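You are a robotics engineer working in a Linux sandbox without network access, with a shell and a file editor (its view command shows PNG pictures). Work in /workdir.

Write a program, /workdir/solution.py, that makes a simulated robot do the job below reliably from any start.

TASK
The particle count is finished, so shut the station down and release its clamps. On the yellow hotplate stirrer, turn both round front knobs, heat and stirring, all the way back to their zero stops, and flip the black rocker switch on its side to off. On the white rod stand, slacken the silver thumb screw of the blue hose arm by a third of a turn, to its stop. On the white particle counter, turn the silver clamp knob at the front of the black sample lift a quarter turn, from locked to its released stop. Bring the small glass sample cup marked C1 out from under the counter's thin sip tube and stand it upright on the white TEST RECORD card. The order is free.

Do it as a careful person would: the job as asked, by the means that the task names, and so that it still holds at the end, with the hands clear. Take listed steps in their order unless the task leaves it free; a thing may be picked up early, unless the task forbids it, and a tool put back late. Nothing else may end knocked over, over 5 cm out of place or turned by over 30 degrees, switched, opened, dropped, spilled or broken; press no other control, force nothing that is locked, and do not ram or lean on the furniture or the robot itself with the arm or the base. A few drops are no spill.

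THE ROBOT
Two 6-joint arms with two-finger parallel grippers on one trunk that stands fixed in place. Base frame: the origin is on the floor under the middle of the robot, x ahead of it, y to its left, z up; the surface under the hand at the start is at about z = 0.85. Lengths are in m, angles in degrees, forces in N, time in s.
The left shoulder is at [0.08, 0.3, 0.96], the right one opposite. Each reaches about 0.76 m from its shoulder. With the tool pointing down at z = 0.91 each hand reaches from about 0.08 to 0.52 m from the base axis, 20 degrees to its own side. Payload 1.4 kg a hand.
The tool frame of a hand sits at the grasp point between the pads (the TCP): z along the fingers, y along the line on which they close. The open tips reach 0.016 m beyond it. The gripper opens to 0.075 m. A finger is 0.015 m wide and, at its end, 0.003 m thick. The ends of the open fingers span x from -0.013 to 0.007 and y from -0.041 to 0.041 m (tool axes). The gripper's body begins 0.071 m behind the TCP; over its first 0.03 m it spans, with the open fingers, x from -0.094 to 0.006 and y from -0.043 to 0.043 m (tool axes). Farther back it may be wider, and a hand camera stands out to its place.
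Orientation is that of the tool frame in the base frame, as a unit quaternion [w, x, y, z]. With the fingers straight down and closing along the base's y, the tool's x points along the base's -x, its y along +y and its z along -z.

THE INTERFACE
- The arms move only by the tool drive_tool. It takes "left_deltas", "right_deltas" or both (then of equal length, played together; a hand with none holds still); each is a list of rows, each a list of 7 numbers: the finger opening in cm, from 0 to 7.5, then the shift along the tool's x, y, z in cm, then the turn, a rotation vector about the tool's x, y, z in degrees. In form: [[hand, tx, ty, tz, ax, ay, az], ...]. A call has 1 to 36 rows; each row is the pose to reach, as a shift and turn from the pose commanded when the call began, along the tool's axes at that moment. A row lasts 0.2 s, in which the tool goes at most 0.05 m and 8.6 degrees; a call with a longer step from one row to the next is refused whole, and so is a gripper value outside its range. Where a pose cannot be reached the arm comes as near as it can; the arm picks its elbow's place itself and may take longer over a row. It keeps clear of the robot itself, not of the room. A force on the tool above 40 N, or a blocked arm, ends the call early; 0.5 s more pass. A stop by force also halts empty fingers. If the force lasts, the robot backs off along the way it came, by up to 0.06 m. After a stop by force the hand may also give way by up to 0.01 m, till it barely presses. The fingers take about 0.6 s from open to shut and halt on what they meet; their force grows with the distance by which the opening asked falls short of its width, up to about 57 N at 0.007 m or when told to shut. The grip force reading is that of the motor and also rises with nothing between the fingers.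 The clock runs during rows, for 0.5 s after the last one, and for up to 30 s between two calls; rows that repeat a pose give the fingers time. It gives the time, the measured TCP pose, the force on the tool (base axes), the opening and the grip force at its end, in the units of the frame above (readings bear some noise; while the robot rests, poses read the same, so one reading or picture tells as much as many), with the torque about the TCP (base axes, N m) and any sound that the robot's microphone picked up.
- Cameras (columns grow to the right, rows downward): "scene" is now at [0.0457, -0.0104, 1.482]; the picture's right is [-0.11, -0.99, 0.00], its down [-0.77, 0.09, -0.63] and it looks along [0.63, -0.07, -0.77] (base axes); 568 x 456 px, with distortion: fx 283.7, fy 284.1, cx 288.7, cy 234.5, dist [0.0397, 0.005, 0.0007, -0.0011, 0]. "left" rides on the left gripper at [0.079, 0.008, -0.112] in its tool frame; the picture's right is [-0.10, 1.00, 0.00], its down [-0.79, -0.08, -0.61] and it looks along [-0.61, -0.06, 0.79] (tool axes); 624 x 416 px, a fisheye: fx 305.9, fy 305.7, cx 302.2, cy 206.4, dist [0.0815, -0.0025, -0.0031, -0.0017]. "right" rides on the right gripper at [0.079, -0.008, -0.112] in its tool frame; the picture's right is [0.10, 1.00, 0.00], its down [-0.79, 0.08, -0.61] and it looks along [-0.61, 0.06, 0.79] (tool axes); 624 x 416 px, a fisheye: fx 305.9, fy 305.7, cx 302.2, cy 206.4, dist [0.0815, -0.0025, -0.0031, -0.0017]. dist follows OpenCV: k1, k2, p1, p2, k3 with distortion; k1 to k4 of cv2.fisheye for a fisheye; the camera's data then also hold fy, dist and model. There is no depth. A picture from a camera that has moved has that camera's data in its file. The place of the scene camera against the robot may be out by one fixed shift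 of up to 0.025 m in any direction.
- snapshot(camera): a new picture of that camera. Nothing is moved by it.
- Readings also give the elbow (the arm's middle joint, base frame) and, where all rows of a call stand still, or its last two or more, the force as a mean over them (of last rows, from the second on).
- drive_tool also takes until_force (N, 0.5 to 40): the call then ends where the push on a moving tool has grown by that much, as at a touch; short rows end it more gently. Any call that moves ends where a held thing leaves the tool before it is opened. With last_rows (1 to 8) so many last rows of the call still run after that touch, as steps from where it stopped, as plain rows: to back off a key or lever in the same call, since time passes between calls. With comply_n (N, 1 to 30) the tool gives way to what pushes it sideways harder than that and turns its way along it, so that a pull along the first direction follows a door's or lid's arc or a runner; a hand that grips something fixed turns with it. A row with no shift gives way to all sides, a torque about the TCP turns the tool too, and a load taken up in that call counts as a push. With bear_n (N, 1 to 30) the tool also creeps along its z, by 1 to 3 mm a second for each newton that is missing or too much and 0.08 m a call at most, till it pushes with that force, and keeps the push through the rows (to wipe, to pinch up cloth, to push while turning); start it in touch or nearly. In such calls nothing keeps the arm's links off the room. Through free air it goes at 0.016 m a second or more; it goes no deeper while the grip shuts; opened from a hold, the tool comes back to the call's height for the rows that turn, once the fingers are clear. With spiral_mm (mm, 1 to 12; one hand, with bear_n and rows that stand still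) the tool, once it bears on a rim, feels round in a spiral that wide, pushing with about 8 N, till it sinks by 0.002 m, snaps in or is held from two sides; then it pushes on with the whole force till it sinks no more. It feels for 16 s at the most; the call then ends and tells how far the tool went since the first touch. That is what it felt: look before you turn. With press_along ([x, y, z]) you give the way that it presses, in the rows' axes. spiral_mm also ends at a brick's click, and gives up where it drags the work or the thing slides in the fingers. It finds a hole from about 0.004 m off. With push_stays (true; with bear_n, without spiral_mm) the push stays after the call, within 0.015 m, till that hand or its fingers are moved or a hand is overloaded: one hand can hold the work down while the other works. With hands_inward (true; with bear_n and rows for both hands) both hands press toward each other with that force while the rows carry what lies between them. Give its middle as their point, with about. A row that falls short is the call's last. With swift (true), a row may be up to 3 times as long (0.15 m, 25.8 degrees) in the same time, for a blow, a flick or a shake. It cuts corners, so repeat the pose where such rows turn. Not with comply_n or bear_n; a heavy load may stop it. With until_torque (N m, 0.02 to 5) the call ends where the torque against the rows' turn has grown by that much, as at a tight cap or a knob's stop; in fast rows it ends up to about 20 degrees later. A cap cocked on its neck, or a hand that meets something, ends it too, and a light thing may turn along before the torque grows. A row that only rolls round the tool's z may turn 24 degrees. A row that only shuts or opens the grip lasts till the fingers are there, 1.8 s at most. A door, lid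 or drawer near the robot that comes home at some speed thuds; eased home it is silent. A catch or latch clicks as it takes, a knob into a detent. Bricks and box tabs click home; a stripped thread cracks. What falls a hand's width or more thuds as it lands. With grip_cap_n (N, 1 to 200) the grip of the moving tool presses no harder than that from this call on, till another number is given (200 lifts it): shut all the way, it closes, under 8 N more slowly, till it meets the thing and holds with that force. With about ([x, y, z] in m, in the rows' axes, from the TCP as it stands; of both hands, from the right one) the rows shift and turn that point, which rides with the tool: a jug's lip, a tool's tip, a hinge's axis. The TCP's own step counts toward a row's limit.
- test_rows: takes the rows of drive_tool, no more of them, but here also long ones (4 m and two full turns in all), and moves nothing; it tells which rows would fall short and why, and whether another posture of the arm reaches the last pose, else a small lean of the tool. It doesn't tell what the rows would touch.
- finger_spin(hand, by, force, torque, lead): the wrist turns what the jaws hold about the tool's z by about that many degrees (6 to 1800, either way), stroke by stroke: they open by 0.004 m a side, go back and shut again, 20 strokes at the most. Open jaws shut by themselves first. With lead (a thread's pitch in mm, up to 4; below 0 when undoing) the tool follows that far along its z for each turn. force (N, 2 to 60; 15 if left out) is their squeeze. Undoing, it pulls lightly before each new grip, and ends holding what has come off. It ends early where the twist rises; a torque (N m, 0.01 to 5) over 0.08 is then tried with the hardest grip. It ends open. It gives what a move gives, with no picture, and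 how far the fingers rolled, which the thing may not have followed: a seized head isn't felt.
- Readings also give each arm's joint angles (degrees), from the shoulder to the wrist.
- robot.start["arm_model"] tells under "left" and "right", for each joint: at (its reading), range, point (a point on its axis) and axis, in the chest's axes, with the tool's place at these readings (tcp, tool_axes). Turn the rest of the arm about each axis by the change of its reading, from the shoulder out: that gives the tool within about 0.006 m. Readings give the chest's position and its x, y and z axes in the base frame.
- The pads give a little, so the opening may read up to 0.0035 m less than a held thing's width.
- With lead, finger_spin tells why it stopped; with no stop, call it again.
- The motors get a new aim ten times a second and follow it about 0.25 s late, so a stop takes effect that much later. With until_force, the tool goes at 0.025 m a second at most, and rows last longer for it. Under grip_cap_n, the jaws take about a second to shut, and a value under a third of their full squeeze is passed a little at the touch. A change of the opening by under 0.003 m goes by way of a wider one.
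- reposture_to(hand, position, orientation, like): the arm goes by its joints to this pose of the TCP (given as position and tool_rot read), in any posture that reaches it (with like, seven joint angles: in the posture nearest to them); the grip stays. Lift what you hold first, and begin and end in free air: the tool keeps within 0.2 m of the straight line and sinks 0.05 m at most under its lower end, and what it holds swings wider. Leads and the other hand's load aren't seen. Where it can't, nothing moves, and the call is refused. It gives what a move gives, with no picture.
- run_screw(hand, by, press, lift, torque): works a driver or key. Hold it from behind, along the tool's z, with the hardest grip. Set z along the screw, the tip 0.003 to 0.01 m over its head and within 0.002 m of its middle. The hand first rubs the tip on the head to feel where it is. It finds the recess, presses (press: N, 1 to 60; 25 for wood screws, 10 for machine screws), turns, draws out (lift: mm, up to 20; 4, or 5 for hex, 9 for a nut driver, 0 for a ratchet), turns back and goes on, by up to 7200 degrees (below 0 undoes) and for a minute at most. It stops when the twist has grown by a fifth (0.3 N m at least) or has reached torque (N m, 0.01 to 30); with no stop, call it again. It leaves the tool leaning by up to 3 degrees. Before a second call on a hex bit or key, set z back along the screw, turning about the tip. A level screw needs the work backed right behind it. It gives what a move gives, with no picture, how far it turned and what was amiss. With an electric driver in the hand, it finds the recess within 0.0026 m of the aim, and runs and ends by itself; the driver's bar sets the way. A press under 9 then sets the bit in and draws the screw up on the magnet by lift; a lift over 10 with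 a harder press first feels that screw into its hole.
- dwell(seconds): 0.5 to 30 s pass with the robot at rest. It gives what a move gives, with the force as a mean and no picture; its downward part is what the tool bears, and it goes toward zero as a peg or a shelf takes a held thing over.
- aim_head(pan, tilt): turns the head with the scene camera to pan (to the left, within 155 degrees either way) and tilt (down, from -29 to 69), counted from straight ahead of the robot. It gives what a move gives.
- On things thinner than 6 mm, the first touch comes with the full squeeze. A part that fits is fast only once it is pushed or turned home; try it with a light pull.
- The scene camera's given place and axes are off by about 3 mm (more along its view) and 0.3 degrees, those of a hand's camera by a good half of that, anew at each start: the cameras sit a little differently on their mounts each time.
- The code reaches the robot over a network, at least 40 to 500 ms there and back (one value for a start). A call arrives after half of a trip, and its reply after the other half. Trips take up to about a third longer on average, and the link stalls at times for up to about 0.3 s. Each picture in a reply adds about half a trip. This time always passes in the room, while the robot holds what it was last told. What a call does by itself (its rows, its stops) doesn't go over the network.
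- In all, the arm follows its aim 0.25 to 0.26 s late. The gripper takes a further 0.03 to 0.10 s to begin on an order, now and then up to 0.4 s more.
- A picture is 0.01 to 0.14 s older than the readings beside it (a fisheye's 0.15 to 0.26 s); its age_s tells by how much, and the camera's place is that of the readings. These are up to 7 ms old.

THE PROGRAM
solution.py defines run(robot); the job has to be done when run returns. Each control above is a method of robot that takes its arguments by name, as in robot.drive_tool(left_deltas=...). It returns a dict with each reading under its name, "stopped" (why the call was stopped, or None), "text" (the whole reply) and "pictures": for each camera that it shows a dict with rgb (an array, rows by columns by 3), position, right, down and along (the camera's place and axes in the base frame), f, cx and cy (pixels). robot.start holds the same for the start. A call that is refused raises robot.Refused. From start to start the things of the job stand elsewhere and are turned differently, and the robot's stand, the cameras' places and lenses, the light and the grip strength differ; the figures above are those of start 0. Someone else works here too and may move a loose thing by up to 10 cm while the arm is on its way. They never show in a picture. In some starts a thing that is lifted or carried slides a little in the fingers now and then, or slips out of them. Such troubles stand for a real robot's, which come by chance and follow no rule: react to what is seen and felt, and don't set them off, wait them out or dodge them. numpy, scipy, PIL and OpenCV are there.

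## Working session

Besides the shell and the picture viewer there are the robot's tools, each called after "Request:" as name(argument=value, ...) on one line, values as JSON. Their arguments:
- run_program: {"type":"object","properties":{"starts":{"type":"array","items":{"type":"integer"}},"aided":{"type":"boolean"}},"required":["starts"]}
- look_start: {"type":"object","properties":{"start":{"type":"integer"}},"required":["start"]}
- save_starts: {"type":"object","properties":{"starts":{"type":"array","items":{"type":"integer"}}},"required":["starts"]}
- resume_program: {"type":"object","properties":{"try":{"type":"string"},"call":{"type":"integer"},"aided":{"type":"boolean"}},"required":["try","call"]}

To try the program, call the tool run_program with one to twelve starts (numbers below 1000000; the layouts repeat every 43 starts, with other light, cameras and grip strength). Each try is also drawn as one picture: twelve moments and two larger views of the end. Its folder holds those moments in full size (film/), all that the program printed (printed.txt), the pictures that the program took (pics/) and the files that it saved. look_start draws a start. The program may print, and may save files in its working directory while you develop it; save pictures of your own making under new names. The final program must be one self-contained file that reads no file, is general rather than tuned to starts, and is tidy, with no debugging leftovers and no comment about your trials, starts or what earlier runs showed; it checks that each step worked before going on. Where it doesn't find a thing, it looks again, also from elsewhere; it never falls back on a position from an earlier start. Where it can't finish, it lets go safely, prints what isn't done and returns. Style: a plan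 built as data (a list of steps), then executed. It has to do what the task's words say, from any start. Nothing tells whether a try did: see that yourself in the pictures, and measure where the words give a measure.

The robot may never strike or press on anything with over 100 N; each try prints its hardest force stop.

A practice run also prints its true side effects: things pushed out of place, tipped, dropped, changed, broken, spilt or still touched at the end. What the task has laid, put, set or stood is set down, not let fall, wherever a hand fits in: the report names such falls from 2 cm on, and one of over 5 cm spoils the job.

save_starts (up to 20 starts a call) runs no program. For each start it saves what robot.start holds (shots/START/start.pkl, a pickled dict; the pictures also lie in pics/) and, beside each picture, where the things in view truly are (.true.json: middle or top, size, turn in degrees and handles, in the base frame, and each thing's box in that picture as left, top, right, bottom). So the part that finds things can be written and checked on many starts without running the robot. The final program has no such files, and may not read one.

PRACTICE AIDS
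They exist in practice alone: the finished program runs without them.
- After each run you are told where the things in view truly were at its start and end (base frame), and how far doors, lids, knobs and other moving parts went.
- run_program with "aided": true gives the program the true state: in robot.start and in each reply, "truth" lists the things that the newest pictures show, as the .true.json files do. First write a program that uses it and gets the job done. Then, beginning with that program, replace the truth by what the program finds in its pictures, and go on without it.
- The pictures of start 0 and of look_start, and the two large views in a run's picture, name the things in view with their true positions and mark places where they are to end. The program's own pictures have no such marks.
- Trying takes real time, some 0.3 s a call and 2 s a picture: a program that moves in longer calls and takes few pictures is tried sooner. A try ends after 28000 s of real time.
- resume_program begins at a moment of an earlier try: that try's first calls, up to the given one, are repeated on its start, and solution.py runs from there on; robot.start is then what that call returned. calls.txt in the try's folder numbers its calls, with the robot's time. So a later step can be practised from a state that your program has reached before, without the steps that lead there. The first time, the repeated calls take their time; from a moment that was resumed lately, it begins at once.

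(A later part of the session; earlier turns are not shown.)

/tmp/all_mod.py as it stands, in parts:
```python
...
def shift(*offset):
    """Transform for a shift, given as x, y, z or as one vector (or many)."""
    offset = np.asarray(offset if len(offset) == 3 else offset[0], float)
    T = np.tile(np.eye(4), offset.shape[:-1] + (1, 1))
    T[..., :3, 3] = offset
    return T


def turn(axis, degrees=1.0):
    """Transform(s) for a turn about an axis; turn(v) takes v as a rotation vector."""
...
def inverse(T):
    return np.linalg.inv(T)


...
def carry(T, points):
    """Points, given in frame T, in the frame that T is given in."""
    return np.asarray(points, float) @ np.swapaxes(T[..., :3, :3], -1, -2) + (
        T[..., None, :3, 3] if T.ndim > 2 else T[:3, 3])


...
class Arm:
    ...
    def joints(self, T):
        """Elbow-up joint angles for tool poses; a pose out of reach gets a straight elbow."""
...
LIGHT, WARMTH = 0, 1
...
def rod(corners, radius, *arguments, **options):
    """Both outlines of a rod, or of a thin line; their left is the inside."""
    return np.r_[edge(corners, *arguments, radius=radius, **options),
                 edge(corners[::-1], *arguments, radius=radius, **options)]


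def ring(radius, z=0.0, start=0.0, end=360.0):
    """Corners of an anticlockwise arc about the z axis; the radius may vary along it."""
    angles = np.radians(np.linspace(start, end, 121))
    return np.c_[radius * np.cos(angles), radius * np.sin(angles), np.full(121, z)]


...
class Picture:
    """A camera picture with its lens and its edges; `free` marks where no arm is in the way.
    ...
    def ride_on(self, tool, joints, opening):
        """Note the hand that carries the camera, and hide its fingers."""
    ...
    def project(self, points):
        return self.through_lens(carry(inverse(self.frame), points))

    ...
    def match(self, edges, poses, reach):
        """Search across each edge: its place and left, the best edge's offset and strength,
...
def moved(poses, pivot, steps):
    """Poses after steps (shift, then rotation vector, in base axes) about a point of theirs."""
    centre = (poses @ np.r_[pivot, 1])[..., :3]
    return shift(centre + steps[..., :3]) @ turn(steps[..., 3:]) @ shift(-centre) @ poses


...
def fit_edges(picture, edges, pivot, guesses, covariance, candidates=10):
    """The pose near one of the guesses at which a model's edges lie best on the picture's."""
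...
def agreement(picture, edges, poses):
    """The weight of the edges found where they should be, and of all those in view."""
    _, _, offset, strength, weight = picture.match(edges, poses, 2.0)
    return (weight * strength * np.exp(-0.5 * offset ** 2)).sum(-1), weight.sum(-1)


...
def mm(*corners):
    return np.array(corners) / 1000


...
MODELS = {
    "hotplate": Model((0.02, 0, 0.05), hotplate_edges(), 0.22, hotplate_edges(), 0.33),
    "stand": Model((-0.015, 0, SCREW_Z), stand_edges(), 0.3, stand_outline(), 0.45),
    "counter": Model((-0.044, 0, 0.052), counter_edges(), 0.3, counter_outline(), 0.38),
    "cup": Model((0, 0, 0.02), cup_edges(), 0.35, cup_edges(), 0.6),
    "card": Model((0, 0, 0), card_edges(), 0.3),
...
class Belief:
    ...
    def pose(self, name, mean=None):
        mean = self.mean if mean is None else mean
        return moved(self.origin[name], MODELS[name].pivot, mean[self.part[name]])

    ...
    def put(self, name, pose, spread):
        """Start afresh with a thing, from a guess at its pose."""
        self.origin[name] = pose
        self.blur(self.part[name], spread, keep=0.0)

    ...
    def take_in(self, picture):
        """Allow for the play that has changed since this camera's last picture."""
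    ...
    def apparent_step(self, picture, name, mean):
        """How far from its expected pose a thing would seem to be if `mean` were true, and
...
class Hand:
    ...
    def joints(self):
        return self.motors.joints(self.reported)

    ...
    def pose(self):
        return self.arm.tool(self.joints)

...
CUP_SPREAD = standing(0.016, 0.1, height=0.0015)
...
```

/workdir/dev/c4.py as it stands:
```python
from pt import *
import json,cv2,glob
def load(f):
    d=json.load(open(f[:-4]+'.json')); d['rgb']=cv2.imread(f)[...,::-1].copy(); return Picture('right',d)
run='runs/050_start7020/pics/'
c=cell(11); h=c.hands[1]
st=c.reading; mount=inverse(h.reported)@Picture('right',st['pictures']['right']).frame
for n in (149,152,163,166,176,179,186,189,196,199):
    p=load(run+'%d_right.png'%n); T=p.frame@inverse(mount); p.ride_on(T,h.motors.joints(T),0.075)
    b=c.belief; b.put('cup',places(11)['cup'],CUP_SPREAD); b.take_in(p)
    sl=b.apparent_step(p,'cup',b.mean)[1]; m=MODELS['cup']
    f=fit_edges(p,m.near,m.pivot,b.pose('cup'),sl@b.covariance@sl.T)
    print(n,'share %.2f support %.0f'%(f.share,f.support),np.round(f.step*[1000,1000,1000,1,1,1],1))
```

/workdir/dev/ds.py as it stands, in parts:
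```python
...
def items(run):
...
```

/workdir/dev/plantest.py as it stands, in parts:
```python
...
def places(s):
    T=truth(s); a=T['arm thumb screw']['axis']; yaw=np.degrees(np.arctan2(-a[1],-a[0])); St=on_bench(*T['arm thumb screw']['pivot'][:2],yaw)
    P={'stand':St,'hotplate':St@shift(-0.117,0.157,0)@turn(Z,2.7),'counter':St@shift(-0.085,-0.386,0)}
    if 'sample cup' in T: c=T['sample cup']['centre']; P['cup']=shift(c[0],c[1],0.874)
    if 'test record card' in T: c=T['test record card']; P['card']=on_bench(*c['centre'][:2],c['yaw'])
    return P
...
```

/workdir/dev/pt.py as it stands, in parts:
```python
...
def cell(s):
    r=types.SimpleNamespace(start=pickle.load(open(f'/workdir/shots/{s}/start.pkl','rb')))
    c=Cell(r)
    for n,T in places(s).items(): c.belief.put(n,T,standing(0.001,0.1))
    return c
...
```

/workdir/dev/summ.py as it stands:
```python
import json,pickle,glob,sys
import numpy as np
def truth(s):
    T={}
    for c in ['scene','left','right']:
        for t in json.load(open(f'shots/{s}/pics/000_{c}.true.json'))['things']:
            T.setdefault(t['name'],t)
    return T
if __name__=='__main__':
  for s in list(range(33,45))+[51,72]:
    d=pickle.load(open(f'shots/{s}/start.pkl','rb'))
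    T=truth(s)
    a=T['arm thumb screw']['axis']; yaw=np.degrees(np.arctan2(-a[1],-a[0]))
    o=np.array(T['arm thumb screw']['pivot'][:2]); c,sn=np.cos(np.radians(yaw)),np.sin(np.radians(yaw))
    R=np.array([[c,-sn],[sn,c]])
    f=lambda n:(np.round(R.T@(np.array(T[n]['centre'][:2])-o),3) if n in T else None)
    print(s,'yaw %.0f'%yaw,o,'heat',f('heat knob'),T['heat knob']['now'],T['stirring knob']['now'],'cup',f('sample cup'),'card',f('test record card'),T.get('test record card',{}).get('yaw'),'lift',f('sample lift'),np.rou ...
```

```bash
cd /workdir && cat src/e_hand.py src/c_things.py; cat dev/pt.py
```

```text
# ---------------------------------------------------------------- moving an arm

FOLDED = np.array([[-30.0, 125.0, 60.0], [-10.0, 100.0, 60.0], [-30.0, 105.0, 30.0]])
ROWS_PER_CALL = 32
MOST_NUDGES = 10
# More force or torque than this is not the joints' friction, but a touch.
TOUCH_FORCE, TOUCH_TORQUE = 22.0, 0.45
# Degrees by which the joints give way to one N m.
SOFTNESS = np.array([0.7, 0.7, 0.7, 1.4, 5.7, 5.7])


def drag(q):
    """Friction leaves each joint this many degrees behind its command, in the way it last moved.
    The shoulder's grows with the weight that it holds out."""
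    slants = np.radians(np.cumsum(q[..., 1:4], -1) - [0, FOREARM_BEND, 0])
    load = np.maximum(np.sin(slants) @ [0.43, 0.28, 0.13], 0.3)
    return np.array([0.22, 0.15, 0.42, 0.25, 0.2, 0.15]) + load[..., None] * np.eye(6)[1]


def joint_line(start, end, step):
    count = int(np.abs(end - start).max() / step) + 1
    return start + np.linspace(0, 1, count + 1)[:, None] * (end - start)


def find_route(arm, start, end, opening, solids, wanted_gap):
    """Postures between which straight joint moves keep the arm clear; None if there are none."""
    gaps = np.minimum(wanted_gap, arm.clearance([start, end], opening, solids) - 0.003)

    def retreats(q):
        poses = [shift(0, 0, up) @ drawn_back(arm.tool(q), back)
                 for up, back in ((0, 0.06), (0.06, 0), (0.06, 0.08), (0.14, 0.08))]
        found = np.r_[arm.joints(poses), [[q[0], *fold, 0, q[5] * k] for fold in FOLDED for k in (1, 0)]]
        return [q] + list(found[joint_room(found) > 0])

    def clear(a, b):
        line = joint_line(a, b, 3.0)
        from_ends = [np.abs(line - q).max(1) for q in (start, end)]
        need = np.min([gap + 0.0006 * np.maximum(far - 6, 0) for gap, far in zip(gaps, from_ends)], axis=0)
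        return (arm.clearance(line, opening, solids) >= np.minimum(need, wanted_gap)).all()

    outs = [q for q in retreats(start) if clear(start, q)]
    ins = [q for q in retreats(end) if clear(q, end)]
    routes = [np.array([start, a, b, end]) for a in outs for b in ins]
    for route in sorted(routes, key=lambda r: np.linalg.norm(np.diff(r, axis=0), axis=1).sum()):
        if clear(route[1], route[2]):
            return [b for a, b in zip(route, route[1:]) if np.any(a != b)]


class Hand:
    """One arm. Poses are those believed true; postures are joint angles as the motors have them.

    `target` is the posture in which the arm is expected to rest under the present command.
    """

    def __init__(self, cell, side):
        self.cell, self.side = cell, side
        self.motors = Arm(side)
        self.target = self.joints
        self.way = np.zeros(6)
        self.grip = FULL_OPENING
        self.has_seen = set()

    def read(self, name):
        return self.cell.reading[f"{self.side}_{name}"]

    @property
    def arm(self):
        return self.cell.belief.arm(self.side)

    @property
    def reported(self):
        w, x, y, z = self.read("tool_rot")
        return shift(self.read("position")) @ turn(Rotation.from_quat([x, y, z, w]).as_rotvec(degrees=True))

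    @property
    def joints(self):
        return self.motors.joints(self.reported)

    @property
    def pose(self):
        return self.arm.tool(self.joints)

    @property
    def aim(self):
        return self.arm.tool(self.target)

    @property
    def lag(self):
        """Where the tool is, seen from where it is aimed (base axes)."""
        return self.pose[:3, 3] - self.aim[:3, 3]

    @property
    def levers(self):
        """How far the tool goes for one degree of each joint."""
        return (self.arm.tool(self.joints + 0.01 * np.eye(6)) - self.pose)[:, :3, 3] / 0.01

    @property
    def touches(self):
        return (np.linalg.norm(self.read("wrist_force")) > TOUCH_FORCE
                or np.linalg.norm(self.read("ft_torque")) > TOUCH_TORQUE)

    def holds(self, width):
        return abs(self.read("opening") - width) < 0.006

    def command(self, postures, **options):
        """One call that takes the motors' command from the first posture through the others."""
        poses = self.motors.tool(postures)
        steps = inverse(poses[0]) @ poses[1:]
        rows = np.c_[np.full(len(steps), 100 * self.grip), 100 * steps[:, :3, 3], rotvec(steps)]
        self.cell.call("drive_tool", **{f"{self.side}_deltas": rows.tolist()}, **options)
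        if self.cell.reading["stopped"]:
            self.target, self.way = self.joints, np.zeros(6)
            raise Trouble(f"the {self.side} arm stopped: {self.cell.reading['stopped']}")

    def move(self, postures, **options):
        """Drive through postures, leading each joint by its friction."""
        for first in range(0, len(postures), ROWS_PER_CALL):
            q = np.array([self.target, *postures[first:first + ROWS_PER_CALL]])
            ways = [self.way]
            for step in np.diff(q, axis=0):
                ways.append(np.clip(ways[-1] + step / 0.12, -1, 1))
            self.command(q + drag(q) * ways, **options)
            self.target, self.way = q[-1], ways[-1]

    def glide(self, T, step=0.015):
        postures = self.arm.joints([*between(self.aim, T, step), T])
        if joint_room(postures[-1]) < -2:
            raise Trouble(f"the {self.side} arm does not reach so far")
        self.move(postures)

    def swing_to(self, angle, step):
        """Turn the whole arm about its base, to this angle of its first joint."""
        self.move(joint_line(self.target, np.r_[angle, self.target[1:]], step))

    def trim(self, point, tolerance):
        """Nudge the tool to a point, or until it touches something. The nudges are damped, since
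        joints that work against each other at full stretch would throw it up or down by their friction."""
        tolerance *= max(60 / self.joints[2], 1)
        aimed, way = self.target, self.way
        for count in range(MOST_NUDGES):
            if self.touches:
                self.target, self.way = aimed, way
                self.relax()
                break
            q = self.target = self.joints
            levers, miss = self.levers, point - self.pose[:3, 3]
            nudge = levers @ np.linalg.solve(levers.T @ levers + 0.004 ** 2 * np.eye(3), miss)
            if np.linalg.norm(nudge @ levers) < tolerance * (1 + count / MOST_NUDGES):
                break
            self.command(q + np.outer([0, 0.5, 1], nudge))
            self.way = np.clip(self.way + (q + nudge - self.joints) / drag(q), -1, 1)
            self.target, aimed = self.joints, aimed + nudge
        if np.linalg.norm(point - self.pose[:3, 3]) > tolerance + 0.005:
            raise Trouble(f"the {self.side} arm does not get to its place")

    def settle(self, T, step=0.015, tolerance=0.0014):
        """Go to T in free air, and take out what the soft joints leave over."""
        self.target = self.joints
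        self.glide(T, step)
        self.trim(T[:3, 3], tolerance)

    def travel(self, end):
        """Go to a posture round everything that is known; by a wide berth until the hand's
        camera has shown where the hand truly is."""
        q = self.target = self.joints
        for gap in (0.03, 0.015) if self.has_seen else (0.06, 0.04):
            route = find_route(self.arm, q, end, self.grip, self.cell.solids(), gap)
            if route is not None:
                break
        else:
            raise Trouble(f"there is no clear way for the {self.side} arm")
        postures = []
        for stop in route:
            line = joint_line(q, stop, 0.5)
            steps = inverse(self.motors.tool(line[:-1])) @ self.motors.tool(line[1:])
            rows = np.cumsum(np.maximum(np.linalg.norm(steps[:, :3, 3], axis=1) / 0.028,
                                        np.linalg.norm(rotvec(steps), axis=1) / 5.3))
            marks = np.linspace(0, rows[-1], int(rows[-1]) + 2)[1:-1]
            postures += [*line[1:][np.searchsorted(rows, marks)], stop, stop]
            q = stop
        self.move(postures)
        self.target = self.joints

    def go_to(self, T):
        self.travel(self.arm.joints(T))

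    def park(self, outward=25.0):
        posture = np.array([outward if self.side == "left" else -outward, -48, 128, 50, 0, 0])
        if np.abs(self.joints - posture).max() > 5:
            self.travel(posture)

    def squeeze(self, force):
        self.grip = 0.0
        self.move([self.target] * 6, grip_cap_n=force)

    def push(self, force):
        """Push for a moment on what the tool touches (force in base axes); returns its pose meanwhile."""
        before, self.target = self.target, self.target + SOFTNESS * np.degrees(self.levers @ force)
        self.command(np.linspace(before, self.target, 9) + drag(before) * self.way)
        pose = self.pose
        self.relax()
        return pose

    def lower_until_it_rests(self, expected_z, step=0.003):
        """Lower what the hand holds until it stops following; the tool should be at about
        `expected_z` then."""
        while self.aim[2, 3] > expected_z - 0.03:
            before = self.pose[2, 3]
            self.glide(shift(0, 0, -step) @ self.aim)
            stalled = before - self.pose[2, 3] < 0.4 * step
            if stalled and (self.pose[2, 3] < expected_z + 0.003 or self.lag[2] > 0.006):
                return
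        raise Trouble("what the hand holds finds no rest")

    def relax(self):
        """Bring the command to where the arm is, so that it strains neither way."""
        with suppress(Trouble):
            self.command(np.linspace(self.target + drag(self.target) * self.way, self.joints, 5))
        self.target, self.way = self.joints, np.zeros(6)

    def let_go(self, widest):
        """Take the load off the arm, open the fingers and draw straight back."""
        self.relax()
        self.grip = min(widest, self.read("opening") + 0.024)
        for _ in range(4):
            with suppress(Trouble):
                self.move([self.target] * 3)
            if self.read("opening") > self.grip - 0.004:
                break
        self.target = self.joints
        postures = self.arm.joints(between(self.aim, drawn_back(self.aim, 0.07), 0.012))
        self.move(postures[np.minimum.accumulate(joint_room(postures)) > -2])


# ---------------------------------------------------------------- the things
# Each thing has a frame on the bench, with x from its front to its back. The
# hotplate's lies between its knobs, the stand's under its thumb screw (and it
# sinks with the hose arm), the counter's under the column of the sample lift.

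PANEL = shift(0, 0, 0.043) @ turn(Y, -27.3)
# The rocker switch is a black slab: its middle and half size, its rear end, and the way that
# it faces once it is off.
ROCKER, ROCKER_HALF = np.array([0.128, 0.106, 0.052]), np.array([0.009, 0.002, 0.0045])
SWITCH_BUTTON, ROCKER_FACING = ROCKER + 0.0075 * X, turn(Z, -13)[:3, 1]
CUP_RADIUS, CUP_HEIGHT = 0.0285, 0.036
CARD_HALF, CARD_THICKNESS = np.array([0.0635, 0.038]), 0.002
PLATFORM = box("platform", (-0.033, 0.021), (0.030, 0.140), (0, 0.024), 0.015)
PLATFORM_Z = 0.024
SCREW_Z, HOSE_ARM_DROP = 0.302, 0.068


@dataclass
class Dial:
    """A round control. Its frame lies where it is gripped, with z along its axis, inward."""
    name: str
    device: str
    frame: np.ndarray
    width: float
    travel: float
    squeeze: float
    leans: tuple


KNOB_LEANS = (0, -10, 10, -20, 20, -30, -38)
HEAT_KNOB = Dial("heat knob", "hotplate", PANEL @ shift(0, 0.042, 0.012) @ turn(Y, 180),
                 width=0.0345, travel=270, squeeze=20, leans=KNOB_LEANS)
STIR_KNOB = Dial("stirring knob", "hotplate", PANEL @ shift(0, -0.042, 0.012) @ turn(Y, 180),
                 width=0.0345, travel=270, squeeze=20, leans=KNOB_LEANS)
THUMB_SCREW = Dial("thumb screw", "stand", shift(-0.015, 0, SCREW_Z) @ aim(0),
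                   width=0.0247, travel=120, squeeze=28, leans=KNOB_LEANS)
CLAMP_KNOB = Dial("clamp knob", "counter", shift(-0.044, 0, 0.052) @ aim(0),
                  width=0.04, travel=90, squeeze=20, leans=(22, 26, 30, 34, 38, 44))

BENCH = box("bench", (-2, 2), (-2, 2), (0, BENCH_Z))
TRUNK = box("trunk", (-0.1, 0.06), (-0.1, 0.1), (0, 1.6), 0.04)
STAND_FOOT = box("foot", (-0.0375, 0.2075), (-0.115, 0.035), (0, 0.024))
SOLIDS = {
    "hotplate": [
        box("panel", (-0.032, 0.07), (-0.102, 0.102), (-0.02, 0), frame=PANEL),
        box("housing", (0.055, 0.33), (-0.102, 0.102), (0, 0.068)),
        box("plate", (0.1, 0.3), (-0.093, 0.093), (0, 0.1)),
        post("beaker", 0.174, 0.009, (0.1, 0.26), 0.058),
        post("heat knob", 0, 0.042, (0, 0.018), 0.0172, PANEL),
        post("stirring knob", 0, -0.042, (0, 0.018), 0.0172, PANEL)],
    "stand": [
        post("rod", 0.011, -0.02, (0, 0.8), 0.007),
        box("boss", (0, 0.024), (-0.033, 0.015), (0.291, 0.319)),
        box("hose", (0.006, 0.03), (0.015, 0.16), (0.295, 0.35)),
        post("thumb screw", 0, 0, (-0.004, 0.004), 0.0124, THUMB_SCREW.frame)],
    "counter": [
        PLATFORM,
        post("column", 0.007, 0, (0, 0.3), 0.0186),
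        box("head", (-0.015, 0.385), (-0.039, 0.196), (0.282, 0.445)),
        box("body", (0.1, 0.385), (-0.039, 0.196), (0, 0.3)),
        box("body", (0.04, 0.2), (-0.039, 0.086), (0, 0.3)),
        post("tube", -0.008, 0.0995, (0.067, 0.125), 0.0025),
        post("tube", 0, 0, (0, 0.17), 0.0025, shift(-0.0085, 0.0985, 0.125) @ turn(X, 12.5) @ turn(Y, 5)),
        box("keyboard", (-0.15, 0.04), (-0.57, -0.104), (0, 0.037)),
        box("monitor", (0.08, 0.3), (-0.75, -0.19), (0, 0.45)),
        post("clamp knob", 0, 0, (-0.007, 0.007), 0.0205, CLAMP_KNOB.frame)],
    "cup": [post("cup", 0, 0, (0, CUP_HEIGHT), CUP_RADIUS)],
    "card": [],
}


@dataclass
class Sight:
    """How to look at a thing: the fingers aim at `point` from `back` away, pitched down so far."""
    point: tuple
    pitch: float
    back: float


SIGHTS = {
    "hotplate": Sight((0.01, 0, 0.05), pitch=66, back=0.115),
    "stand": Sight((-0.015, 0.02, SCREW_Z), pitch=12, back=0.12),
    "counter": Sight((-0.035, 0.04, 0.05), pitch=45, back=0.11),
    "cup": Sight((0, 0, 0.03), pitch=52, back=0.12),
    "card": Sight((0, 0, 0), pitch=80, back=0.11),
}


import sys,os,time,pickle,types
sys.path.insert(0,'/workdir/dev')
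open('/tmp/all_mod.py','w').write(''.join(open('/workdir/src/'+f).read() for f in sorted(os.listdir('/workdir/src')) if f.endswith('.py'))); sys.path.insert(0,'/tmp')
import all_mod
from all_mod import *
from summ import truth
np.set_printoptions(precision=3,suppress=True,linewidth=190)
def places(s):
    T=truth(s); a=T['arm thumb screw']['axis']; yaw=np.degrees(np.arctan2(-a[1],-a[0])); St=on_bench(*T['arm thumb screw']['pivot'][:2],yaw)
    P={'stand':St,'hotplate':St@shift(-0.117,0.157,0)@turn(Z,2.7),'counter':St@shift(-0.085,-0.386,0)}
    if 'sample cup' in T: c=T['sample cup']['centre']; P['cup']=shift(c[0],c[1],0.874)@turn(Z,yaw)
    if 'test record card' in T: c=T['test record card']; P['card']=on_bench(*c['centre'][:2],c['yaw'])
    return P
def cell(s):
    r=types.SimpleNamespace(start=pickle.load(open(f'/workdir/shots/{s}/start.pkl','rb')))
    c=Cell(r)
    for n,T in places(s).items(): c.belief.put(n,T,standing(0.001,0.1))
    return c
def stations():
    out={}
    for s in range(43): out.setdefault(tuple(np.round(places(s)['stand'][:2,3],3)),[]).append(s)
    return out
if __name__=='__main__':
    for k,v in sorted(stations().items()): print(np.array(k),v)
    R=np.array([carry(inverse(P['counter']),P['card'][:3,3]) for P in map(places,range(43)) if 'card' in P]); print(len(R),R.min(0),R.max(0)); print(R[np.argsort(R[:,1])][:,:2].T)
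```

```bash
cd /workdir && time OMP_NUM_THREADS=1 python dev/c2.py; nproc
```

```text
 0 cup [-12. 107.] r op 75 pitch 38 yaw 0 tcp [ 2. 24.] card 1 | in: tube 8.2 platform 9.5 | shut: tube 8.2 platform 9.5 | way: platform 11.5 tube 12.3 out [-93. 107.]  1.3s
 1 cup [-26.  81.] r op 75 pitch 42 yaw -12 tcp [ 2. 24.] card 1 | in: platform 9.0 tube 11.4 | shut: tube 7.2 platform 9.0 | way: tube 10.1 platform 11.0 out [-93.  81.]  0.8s
 2 cup [ -2. 117.] r op 75 pitch 38 yaw -40 tcp [ 2. 24.] card 1 | in: platform 9.5 tube 12.7 | shut: tube 7.1 platform 9.5 | way: platform 11.5 tube 11.6 out [-93. 117.]  0.9s
 3 cup [  5. 113.] r op 75 pitch 38 yaw -48 tcp [ 7. 24.] card 1 | in: platform 9.5 head 11.0 | shut: tube 6.5 platform 9.5 | way: tube 11.3 platform 11.5 out [-93. 113.]  0.9s
 4 cup [-5. 77.] l op 75 pitch 28 yaw -48 tcp [ 2. 24.] card 0 | in: tube 7.3 bench 7.5 | shut: tube 7.3 bench 7.5 | way: bench 9.5 tube 10.5 out [-30.  99.]  1.9s
 5 cup [-23.  93.] r op 75 pitch 42 yaw 4 tcp [ 2. 24.] card 1 | in: tube 7.5 platform 9.0 | shut: tube 7.5 platform 9.0 | way: platform 11.0 tube 12.6 out [-93.  93.]  0.9s
 6 cup [-18. 114.] r op 75 pitch 42 yaw -8 tcp [ 2. 24.] card 1 | in: tube 7.2 platform 9.0 | shut: tube 7.2 platform 9.0 | way: tube 9.8 platform 11.0 out [-93. 114.]  0.8s
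 7 cup [ 13. 108.] r op 75 pitch 28 yaw -4 tcp [ 7. 24.] card 0 | in: bench 7.5 tube 7.8 | shut: bench 7.5 tube 7.8 | way: bench 9.5 tube 11.5 out [-30.  99.]  1.7s
 8 cup [  5. 124.] r op 75 pitch 38 yaw -48 tcp [ 7. 24.] card 1 | in: head 7.1 platform 9.5 | shut: tube 6.1 platform 9.5 | way: tube 9.9 platform 11.5 out [-93. 124.]  0.7s
 9 cup [ 4. 83.] r op 75 pitch 28 yaw 0 tcp [ 2. 24.] card 0 | in: bench 7.5 clamp knob 8.3 | shut: bench 7.5 tube 8.9 | way: bench 9.5 tube 11.1 out [-30.  99.]  1.3s
10 cup [-18. 116.] r op 75 pitch 42 yaw -12 tcp [ 2. 24.] card 1 | in: tube 8.7 platform 9.0 | shut: tube 7.3 platform 9.0 | way: tube 10.2 platform 11.0 out [-93. 116.]  0.9s
11 cup [ 13. 123.] r op 75 pitch 30 yaw -56 tcp [11. 24.] card 0 | in: platform 10.7 tube 11.5 | shut: tube 8.5 platform 10.7 | way: tube 8.8 platform 12.7 out [-30.  99.]  1.5s
12 cup [-21. 116.] r op 75 pitch 42 yaw -8 tcp [ 2. 24.] card 1 | in: platform 9.0 tube 9.8 | shut: tube 7.3 platform 9.0 | way: tube 10.1 platform 11.0 out [-93. 116.]  0.8s
13 cup [-16.  98.] r op 75 pitch 38 yaw 4 tcp [ 2. 24.] card 1 | in: tube 8.9 platform 9.5 | shut: tube 8.9 platform 9.5 | way: platform 11.5 tube 13.8 out [-93.  98.]  1.0s
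14 cup [-24.  59.] r op 64 pitch 38 yaw -8 tcp [11. 24.] card 1 | in: clamp knob 2.4 tube 6.8 | shut: tube 6.2 clamp knob 6.3 | way: clamp knob 6.3 tube 11.2 out [-93.  59.]  0.7s
15 cup [ 5. 92.] r op 75 pitch 28 yaw -16 tcp [ 2. 24.] card 0 | in: tube 7.0 bench 7.5 | shut: tube 7.0 bench 7.5 | way: bench 9.5 tube 11.6 out [-30.  99.]  1.4s
16 cup [-18.  58.] r op 64 pitch 30 yaw -16 tcp [11. 20.] card 0 | in: tube 3.9 clamp knob 3.9 | shut: platform 6.7 tube 7.0 | way: tube 5.4 platform 8.7 out [-30.  99.]  0.9s
17 cup [  4. 103.] r op 75 pitch 38 yaw -36 tcp [ 7. 24.] card 1 | in: tube 7.1 platform 9.5 | shut: tube 7.1 platform 9.5 | way: tube 9.3 platform 11.5 out [-93. 103.]  1.1s
18 cup [  1. 122.] r op 75 pitch 38 yaw -44 tcp [ 7. 24.] card 1 | in: platform 9.5 tube 15.1 | shut: tube 7.8 platform 9.5 | way: platform 11.5 tube 12.0 out [-93. 122.]  0.9s
19 cup [-11.  67.] r op 75 pitch 28 yaw -52 tcp [ 7. 24.] card 0 | in: bench 7.5 tube 7.8 | shut: tube 3.1 bench 7.5 | way: tube 3.9 bench 9.5 out [-30.  99.]  1.4s
20 cup [ 10. 111.] r op 75 pitch 28 yaw 8 tcp [ 7. 24.] card 0 | in: tube 7.4 bench 7.5 | shut: tube 7.4 bench 7.5 | way: bench 9.5 tube 11.4 out [-30.  99.]  1.4s
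21 cup [-25.  60.] r op 64 pitch 38 yaw -8 tcp [11. 24.] card 1 | in: clamp knob 3.3 tube 8.1 | shut: clamp knob 7.3 tube 7.4 | way: clamp knob 7.3 platform 11.5 out [-93.  60.]  0.6s
22 cup [-17.  61.] r op 64 pitch 30 yaw -8 tcp [11. 24.] card 0 | in: clamp knob 3.8 tube 6.4 | shut: clamp knob 7.7 tube 8.1 | way: tube 6.5 clamp knob 12.0 out [-30.  99.]  0.7s
23 cup [ -7. 111.] r op 75 pitch 38 yaw -16 tcp [ 2. 24.] card 1 | in: tube 7.4 platform 9.5 | shut: tube 7.4 platform 9.5 | way: tube 11.2 platform 11.5 out [-93. 111.]  1.1s
24 cup [ 2. 62.] l op 75 pitch 26 yaw -44 tcp [11. 28.] card 0 | in: bench 6.3 body 6.3 | shut: tube 5.8 bench 6.3 | way: tube 6.0 bench 8.3 out [-30.  99.]  1.3s
25 cup [-25. 105.] r op 75 pitch 42 yaw 0 tcp [ 2. 24.] card 1 | in: platform 9.0 tube 12.8 | shut: platform 9.0 tube 12.8 | way: platform 11.0 tube 17.4 out [-93. 105.]  0.8s
26 cup [ 7. 82.] r op 75 pitch 30 yaw 0 tcp [ 7. 24.] card 0 | in: tube 7.5 clamp knob 8.3 | shut: tube 7.5 platform 10.7 | way: tube 9.9 platform 12.7 out [-30.  99.]  1.4s
27 cup [-16. 123.] r op 75 pitch 42 yaw -28 tcp [ 2. 24.] card 1 | in: platform 9.0 tube 14.9 | shut: tube 8.6 platform 9.0 | way: platform 11.0 tube 13.0 out [-93. 123.]  0.9s
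28 cup [-19. 114.] r op 75 pitch 42 yaw -8 tcp [ 2. 24.] card 1 | in: tube 8.1 platform 9.0 | shut: tube 8.1 platform 9.0 | way: tube 10.4 platform 11.0 out [-93. 114.]  0.7s
29 cup [ 8. 61.] l op 75 pitch 26 yaw -36 tcp [11. 28.] card 0 | in: tube 5.4 body 5.5 | shut: tube 4.4 bench 6.3 | way: tube 4.5 bench 8.3 out [-30.  99.]  1.1s
30 cup [-22.  64.] r op 64 pitch 38 yaw -8 tcp [11. 24.] card 1 | in: clamp knob 7.2 tube 7.5 | shut: tube 5.9 platform 9.5 | way: tube 10.5 clamp knob 11.2 out [-93.  64.]  1.0s
31 cup [-29.  60.] r op 64 pitch 38 yaw -12 tcp [11. 24.] card 1 | in: clamp knob 3.8 tube 9.0 | shut: clamp knob 7.8 tube 8.6 | way: clamp knob 7.6 platform 11.5 out [-93.  60.]  0.8s
32 cup [-17. 115.] r op 75 pitch 42 yaw -12 tcp [ 2. 24.] card 1 | in: tube 7.8 platform 9.0 | shut: tube 7.6 platform 9.0 | way: tube 10.1 platform 11.0 out [-93. 115.]  1.2s
33 cup [-16.  70.] r op 69 pitch 38 yaw -4 tcp [11. 24.] card 1 | in: clamp knob 7.1 tube 7.8 | shut: tube 5.3 platform 9.5 | way: tube 9.2 platform 11.5 out [-93.  70.]  0.6s
34 cup [-8. 69.] r op 75 pitch 28 yaw -52 tcp [ 7. 24.] card 0 | in: bench 7.5 tube 9.3 | shut: tube 6.7 bench 7.5 | way: tube 7.0 bench 9.5 out [-30.  99.]  1.2s
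35 cup [  0. 115.] r op 75 pitch 38 yaw -36 tcp [ 7. 24.] card 1 | in: platform 9.5 tube 13.2 | shut: tube 7.2 platform 9.5 | way: platform 11.5 tube 11.7 out [-93. 115.]  0.9s
36 cup [-22.  93.] r op 75 pitch 38 yaw 4 tcp [ 2. 24.] card 1 | in: platform 9.5 tube 14.3 | shut: platform 9.5 tube 14.3 | way: platform 11.5 tube 19.1 out [-93.  93.]  0.9s
37 cup [-16.  75.] r op 75 pitch 38 yaw -4 tcp [11. 24.] card 1 | in: clamp knob 9.0 platform 9.5 | shut: tube 7.3 platform 9.5 | way: tube 10.4 platform 11.5 out [-93.  75.]  0.7s
38 cup [-3. 88.] r op 75 pitch 30 yaw -8 tcp [ 2. 24.] card 0 | in: tube 10.3 platform 10.7 | shut: tube 10.3 platform 10.7 | way: platform 12.7 bench 14.7 out [-30.  99.]  1.8s
39 cup [ -3. 107.] r op 75 pitch 38 yaw -28 tcp [ 2. 24.] card 1 | in: tube 7.8 platform 9.5 | shut: tube 7.8 platform 9.5 | way: tube 10.8 platform 11.5 out [-93. 107.]  1.0s
40 cup [-20. 110.] r op 75 pitch 42 yaw -4 tcp [ 2. 24.] card 1 | in: tube 8.5 platform 9.0 | shut: tube 8.5 platform 9.0 | way: platform 11.0 tube 12.4 out [-93. 110.]  0.8s
41 cup [-16. 112.] r op 75 pitch 42 yaw -12 tcp [ 2. 24.] card 1 | in: tube 7.4 platform 9.0 | shut: tube 7.4 platform 9.0 | way: platform 11.0 tube 11.9 out [-93. 112.]  1.0s
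42 cup [-16. 101.] r op 75 pitch 38 yaw 0 tcp [ 2. 24.] card 1 | in: platform 9.5 tube 10.1 | shut: platform 9.5 tube 10.1 | way: platform 11.5 tube 14.9 out [-93. 101.]  1.1s
2
real	0m27.065s
user	0m45.487s
sys	0m2.222s
```

```bash
cd /workdir && cat dev/fin2.py; python dev/fin2.py runs/050_*; ls runs/050_start7020 runs/050_start7020/pics | head -40
```

```text
import sys,glob,json,cv2,numpy as np
rows=[]
for run in sys.argv[1:]:
    F=[f for f in sorted(glob.glob(run+'/pics/*.png')) if 'scene' not in f and '/000_' not in f]
    J=[json.load(open(f[:-4]+'.json')) for f in F]
    k=[i for i,j in enumerate(J) if abs(j['right'][2])>0.75 and j['position'][2]<1.03 and i<32]
    groups=np.split(k,np.flatnonzero(np.diff(k)>1)+1); g=[x for x in groups if len(x)>=2 and np.linalg.norm(np.subtract(J[x[0]]['position'],J[x[1]]['position']))<0.012][-1]
    print(run,len(g),F[g[-1]][-13:])
    def crop(i,box,size): u0,v0,u1,v1=box; return cv2.resize(cv2.imread(F[i])[v0:v1,u0:u1],size,interpolation=cv2.INTER_CUBIC)
    im=np.hstack([crop(g[0],(250,20,370,140),(200,200)),crop(g[-1],(250,20,370,140),(200,200))])
    cv2.putText(im,run.split('start')[1],(3,12),0,0.45,(255,0,0),1); rows.append(im)
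while len(rows)%3: rows.append(0*rows[0])
cv2.imwrite('view/a.png',np.vstack([np.hstack(rows[i:i+3]) for i in range(0,len(rows),3)]))
runs/050_start7009 6 /113_left.png
runs/050_start7010 6 102_right.png
runs/050_start7011 6 /118_left.png
runs/050_start7012 4 /099_left.png
runs/050_start7013 4 /088_left.png
runs/050_start7014 6 /107_left.png
runs/050_start7015 4 /092_left.png
runs/050_start7016 4 /088_left.png
runs/050_start7017 6 /123_left.png
runs/050_start7018 4 /098_left.png
runs/050_start7019 8 /124_left.png
runs/050_start7020 4 /088_left.png
runs/050_start7020:
calls.txt
film
film.png
pics
printed.txt
solution.py

runs/050_start7020/pics:
000_left.json
000_left.png
000_right.json
000_right.png
000_scene.json
000_scene.png
007_scene.json
007_scene.png
011_left.json
011_left.png
015_left.json
015_left.png
018_left.json
018_left.png
032_left.json
032_left.png
035_left.json
035_left.png
039_left.json
039_left.png
042_left.json
042_left.png
056_left.json
056_left.png
060_left.json
060_left.png
072_left.json
072_left.png
076_left.json
076_left.png
088_left.json
```

View /workdir/view/a.png

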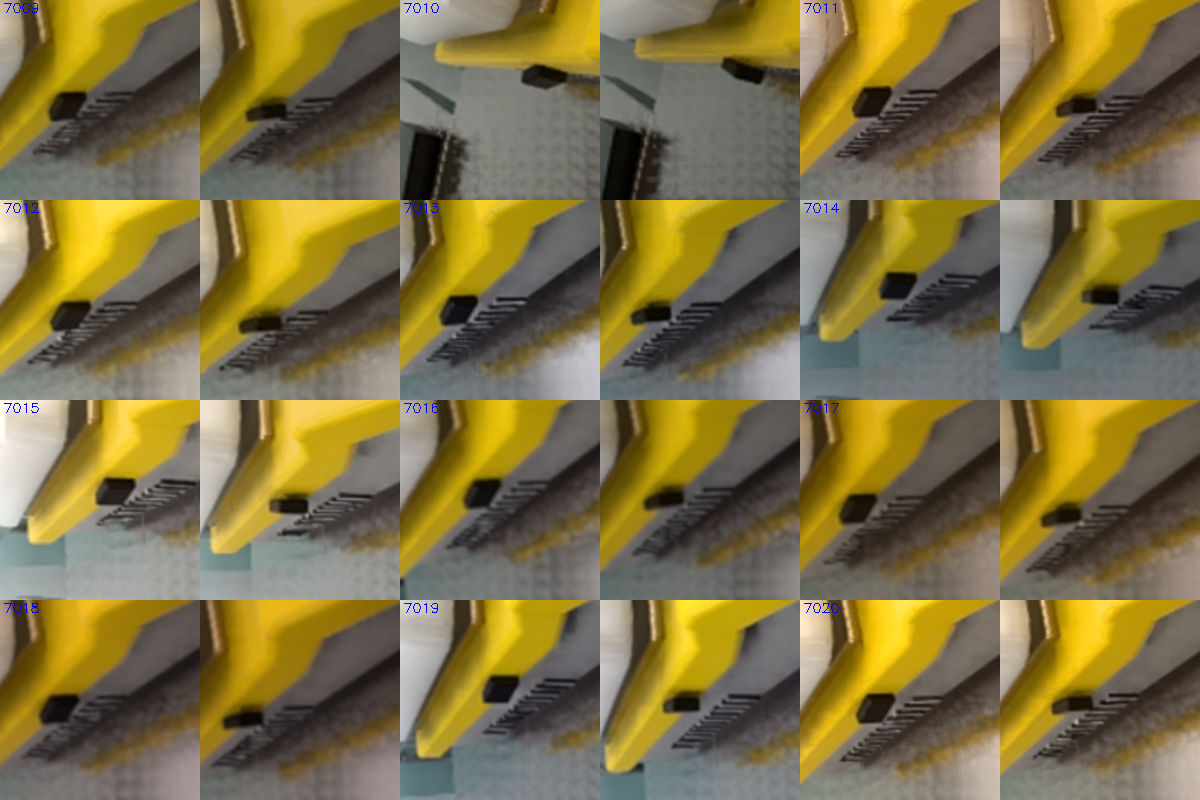

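```bash
cd /workdir && python - <<'E'
import cv2,numpy as np
r='runs/050_start7020/pics/'
ims=[cv2.imread(r+'%d_right.png'%n) for n in (149,152)]
cv2.imwrite('view/a.png',np.hstack(ims))
E
cd dev && cd .. && PYTHONPATH=dev python dev/c4.py
```

```text
Traceback (most recent call last):
  File "/workdir/dev/c4.py", line 1, in <module>
    from pt import *
  File "/workdir/dev/pt.py", line 4, in <module>
    import all_mod
  File "/tmp/all_mod.py", line 12, in <module>
    import cv2
ModuleNotFoundError: No module named 'cv2'
```

View /workdir/view/a.png

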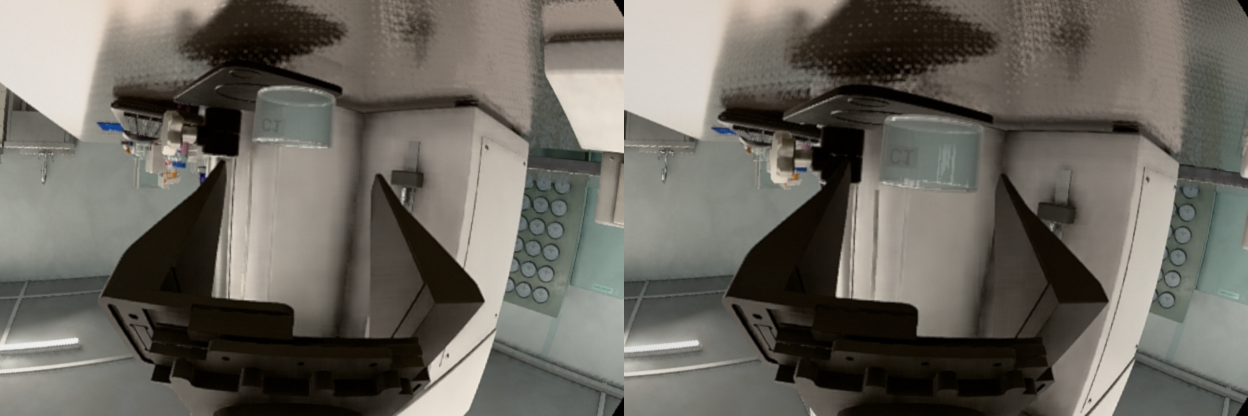

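```bash
cd /workdir && python dev/c4.py; ls -d runs/*/log.pkl | sed 's/_start.*//' | sort | uniq -c | tr '\n' ' '; du -sh runs; cat dev/cu.py | head -40; cat dev/ds.py | head -40
```

```text
149 share 0.50 support 59 [-0.9  0.9  6.3 -1.6  0.5  0.4]
152 share 0.32 support 37 [-1.4 -0.7  6.  -1.6  0.4  0.1]
163 share 0.44 support 52 [-0.5  0.1  6.1 -1.2  0.   0.2]
166 share 0.31 support 36 [ 0.7 -4.4  5.1 -1.3 -0.3 -0.2]
176 share 0.45 support 53 [-1.3  1.2  6.2 -1.3  0.1  0.2]
179 share 0.34 support 42 [-28.5   0.4 -27.7   1.6   5.5   1. ]
186 share 0.24 support 16 [-27.6   3.3 -16.7   0.5   2.8  -0.8]
189 share 0.44 support 52 [-0.4  0.1  6.5 -1.2  0.   0.2]
196 share 0.76 support 103 [ 6.3 -3.8  7.5 -3.1 -1.6  1.3]
199 share 0.24 support 16 [-28.3   4.2 -16.6   0.6   2.9  -0.8]
      1 runs/005       1 runs/006       1 runs/007       1 runs/008       4 runs/009       1 runs/010       4 runs/011       1 runs/015       1 runs/016       4 runs/018       4 runs/019       6 runs/022       8 runs/028       8 runs/029       8 runs/030      12 runs/031       6 runs/032       8 runs/033       2 runs/034       6 runs/035       3 runs/037       3 runs/038       8 runs/039      10 runs/040      10 runs/041       7 runs/042       1 runs/045       8 runs/048       1 runs/049 2.7G	runs
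import pickle,numpy as np,sys
for run in sys.argv[1:]:
    L=pickle.load(open(run+'/log.pkl','rb')); print(run); on=False
    for e in L:
        if e['kind']!='drive_tool' or 'haul_cup' not in e['where'] or 'reach' in e['where']: continue
        o=e['out']; side='right' if 'right_deltas' in e['kw'] else 'left'; T={t['name']:t for t in o.get('truth') or []}
        c,k=T.get('sample cup'),T.get('test record card')
        print(e['n'],e['where'][-28:],'%.1f'%o['time'],'tcp',np.round(o[side+'_position'],3),'op %.1f gf %.0f'%(1000*o[side+'_opening'],o[side+'_grasp_force']),'cup',c and (c['centre'],c.get('tilt'),c.get('foot_top_z')),'card',k and k['centre'], o['stopped'] or '')
import sys,glob,pickle,json,os
sys.path.insert(0,'/workdir/dev')
import numpy as np, cv2
def items(run):
    "snapshots of a run with the locate calls that followed"
    L=pickle.load(open(run+'/log.pkl','rb'))
    fs=sorted(f for f in glob.glob(run+'/pics/*.png') if not os.path.basename(f).startswith('000'))
    out=[];k=0
    for e in L:
        if e['kind']=='snapshot':
            out.append(dict(file=fs[k],e=e,loc=[],camera=e['kw']['camera'])); k+=1
        elif e['kind']=='locate' and out: out[-1]['loc'].append(e)
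    return out
if __name__=='__main__':
    for r in sys.argv[1:]:
        for it in items(r):
            print(it['file'],it['e']['n'],it['camera'],it['e']['where'][-4:],[(l['name'],l['search']) for l in it['loc']])
```

```bash
cd /workdir && cat > dev/c5.py <<'E'
from pt import *
import json,cv2,glob
from multiprocessing import Pool
def dataset():
    out=[]
    for lf in sorted(glob.glob('runs/*/log.pkl')):
        run=os.path.dirname(lf)
        if int(run[5:8])<35: continue
        L=pickle.load(open(lf,'rb')); fs=sorted((f for f in glob.glob(run+'/pics/*.png') if not os.path.basename(f).startswith('000')),key=lambda f:int(os.path.basename(f).split('_')[0]))
        k=-1; cur=None
        if len(fs)!=sum(e['kind']=='snapshot' for e in L): continue
        for e in L:
            if e['kind']=='snapshot':
                k+=1; cur=dict(file=fs[k],cam=e['kw']['camera'],reading={a:b for a,b in e['reading'].items() if a.startswith(('left','right'))},where=e['where'],fits=[]); out.append(cur)
            elif e['kind']=='fit' and e['name']=='cup': cur['fits'].append(e)
    return [d for d in out if d['fits'] and d['cam']!='scene']
def load(d):
    f=d['file']; j=json.load(open(f[:-4]+'.json')); j['rgb']=cv2.imread(f)[...,::-1].copy(); p=Picture(d['cam'],j)
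    r=d['reading']; s=d['cam']; w,x,y,z=r[s+'_tool_rot']; T=shift(r[s+'_position'])@turn(Rotation.from_quat([x,y,z,w]).as_rotvec(degrees=True))
    p.ride_on(T,None,r[s+'_opening']); p.frame=d['fits'][-1]['frame']; return p
PARTS=dict(rim=rod(ring(0.0272,0.0355),0.0011,sign=1),foot=rod(ring(0.0263,0.0021),0.0015,sign=1,weight=0.7),side=rod(mm((0,0,4),(0,0,33)),0.0284,step=0.003),
  wside=rod(mm((0,0,4),(0,0,33)),0.0284,WARMTH,-1,step=0.003),wsideu=rod(mm((0,0,4),(0,0,33)),0.0284,WARMTH,0,step=0.003))
def one(d):
    p=load(d); f=d['fits'][-1]
    v=carry(inverse(f['pose']),p.frame[:3,3]); el=np.degrees(np.arctan2(v[2]-0.0355,np.hypot(*v[:2])))
    return (d['file'],f['ok'],f['share'],el,np.linalg.norm(v),*[x for e in PARTS.values() for s,w in [agreement(p,e,f['pose'])] for x in (s/max(w,1),w)])
if __name__=='__main__':
    D=dataset(); print(len(D)); pickle.dump(D,open('dev/cups.pkl','wb'))
    with Pool(2) as P: R=P.map(one,D)
    A=np.array([r[1:] for r in R],float); ok=A[:,0]>0; print(ok.sum(),list(PARTS))
    for lo,hi in ((-90,0),(0,4),(4,8),(8,12),(12,20),(20,30),(30,90)):
        m=ok&(A[:,2]>=lo)&(A[:,2]<hi)
        if m.any(): print(lo,hi,m.sum(),'share min/med %.2f %.2f'%(A[m,1].min(),np.median(A[m,1])),'dist %.3f'%np.median(A[m,3]),np.round(np.median(A[m,4:],0),2))
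    for r in R:
        if not r[1]: print(r[0],np.round(r[2:5],2))
E
time OMP_NUM_THREADS=1 python dev/c5.py
```

```text
115
115 ['rim', 'foot', 'side', 'wside', 'wsideu']
-90 0 11 share min/med 0.41 0.53 dist 0.175 [ 0.44 58.    0.63 39.2   0.69 20.    0.01 20.    0.01 20.  ]
0 4 9 share min/med 0.53 0.60 dist 0.221 [ 0.49 56.    0.71 42.    0.65 20.    0.03 20.    0.03 20.  ]
4 8 5 share min/med 0.65 0.69 dist 0.174 [ 0.6  58.    0.77 46.2   0.73 20.    0.01 20.    0.01 20.  ]
8 12 11 share min/med 0.69 0.76 dist 0.173 [ 0.75 60.    0.81 46.2   0.64 20.    0.03 20.    0.05 20.  ]
12 20 30 share min/med 0.45 0.82 dist 0.222 [ 0.85 68.    0.84 46.2   0.62 20.    0.03 20.    0.04 20.  ]
20 30 18 share min/med 0.50 0.82 dist 0.271 [ 0.87 68.    0.75 46.2   0.62 20.    0.04 20.    0.04 20.  ]
30 90 31 share min/med 0.49 0.65 dist 0.262 [ 0.81 68.    0.42 46.2   0.69 20.    0.01 20.    0.01 20.  ]
real	0m3.226s
user	0m3.322s
sys	0m0.978s
```

```bash
cd /workdir && cat > dev/c6.py <<'E'
from c5 import *
def load2(f):
    d=json.load(open(f[:-4]+'.json')); d['rgb']=cv2.imread(f)[...,::-1].copy(); return Picture('right',d)
run='runs/050_start7020/pics/'
c=cell(11); h=c.hands[1]
st=c.reading; mount=inverse(h.reported)@Picture('right',st['pictures']['right']).frame
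ims=[]
def draw(p,pose):
    m=MODELS['cup']; px,left,off,stg,w=p.match(m.near,pose,2.0)
    u,v=p.project(carry(pose,[[0,0,0.018]]))[0].astype(int); K=5
    im=cv2.resize(np.ascontiguousarray(p.rgb[v-50:v+50,u-62:u+62,::-1].astype(np.uint8)),None,fx=K,fy=K,interpolation=cv2.INTER_CUBIC)
    for q,o,s,ww in zip(px,off,stg,w):
        if ww>0: g=s*np.exp(-.5*o*o); cv2.circle(im,tuple(((q-[u-62,v-50]+.5)*K).astype(int).tolist()),2,(0,int(255*g),int(255*(1-g))),-1)
    return im
for n in (152,166):
    p=load2(run+'%d_right.png'%n); T=p.frame@inverse(mount); p.ride_on(T,h.motors.joints(T),0.075)
    b=c.belief; b.put('cup',places(11)['cup'],CUP_SPREAD); b.take_in(p)
    sl=b.apparent_step(p,'cup',b.mean)[1]; m=MODELS['cup']
    f=fit_edges(p,m.near,m.pivot,b.pose('cup'),sl@b.covariance@sl.T); pose=moved(f.guess,m.pivot,f.step)
    print(n,{k:np.round(agreement(p,e,pose),1) for k,e in PARTS.items()}); ims.append(draw(p,pose))
D=pickle.load(open('dev/cups.pkl','rb')); D=sorted(D,key=lambda d:d['fits'][-1]['share'])[:2]
for d in D: ims.append(draw(load(d),d['fits'][-1]['pose'])); print(d['file'],d['fits'][-1]['share'])
cv2.imwrite('view/a.png',np.vstack([np.hstack(ims[:2]),np.hstack(ims[2:])]))
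E
python dev/c6.py
```

```text
152 {'rim': array([11.7, 56. ]), 'foot': array([18.8, 40.6]), 'side': array([ 6.7, 20. ]), 'wside': array([ 0.3, 20. ]), 'wsideu': array([ 0.3, 20. ])}
166 {'rim': array([ 8.1, 56. ]), 'foot': array([18.1, 40.6]), 'side': array([ 9.8, 20. ]), 'wside': array([ 0.2, 20. ]), 'wsideu': array([ 0.2, 20. ])}
runs/048_start6031/pics/022_right.png 0.409976046371563
runs/035_start383/pics/060_right.png 0.44684932701224656
```

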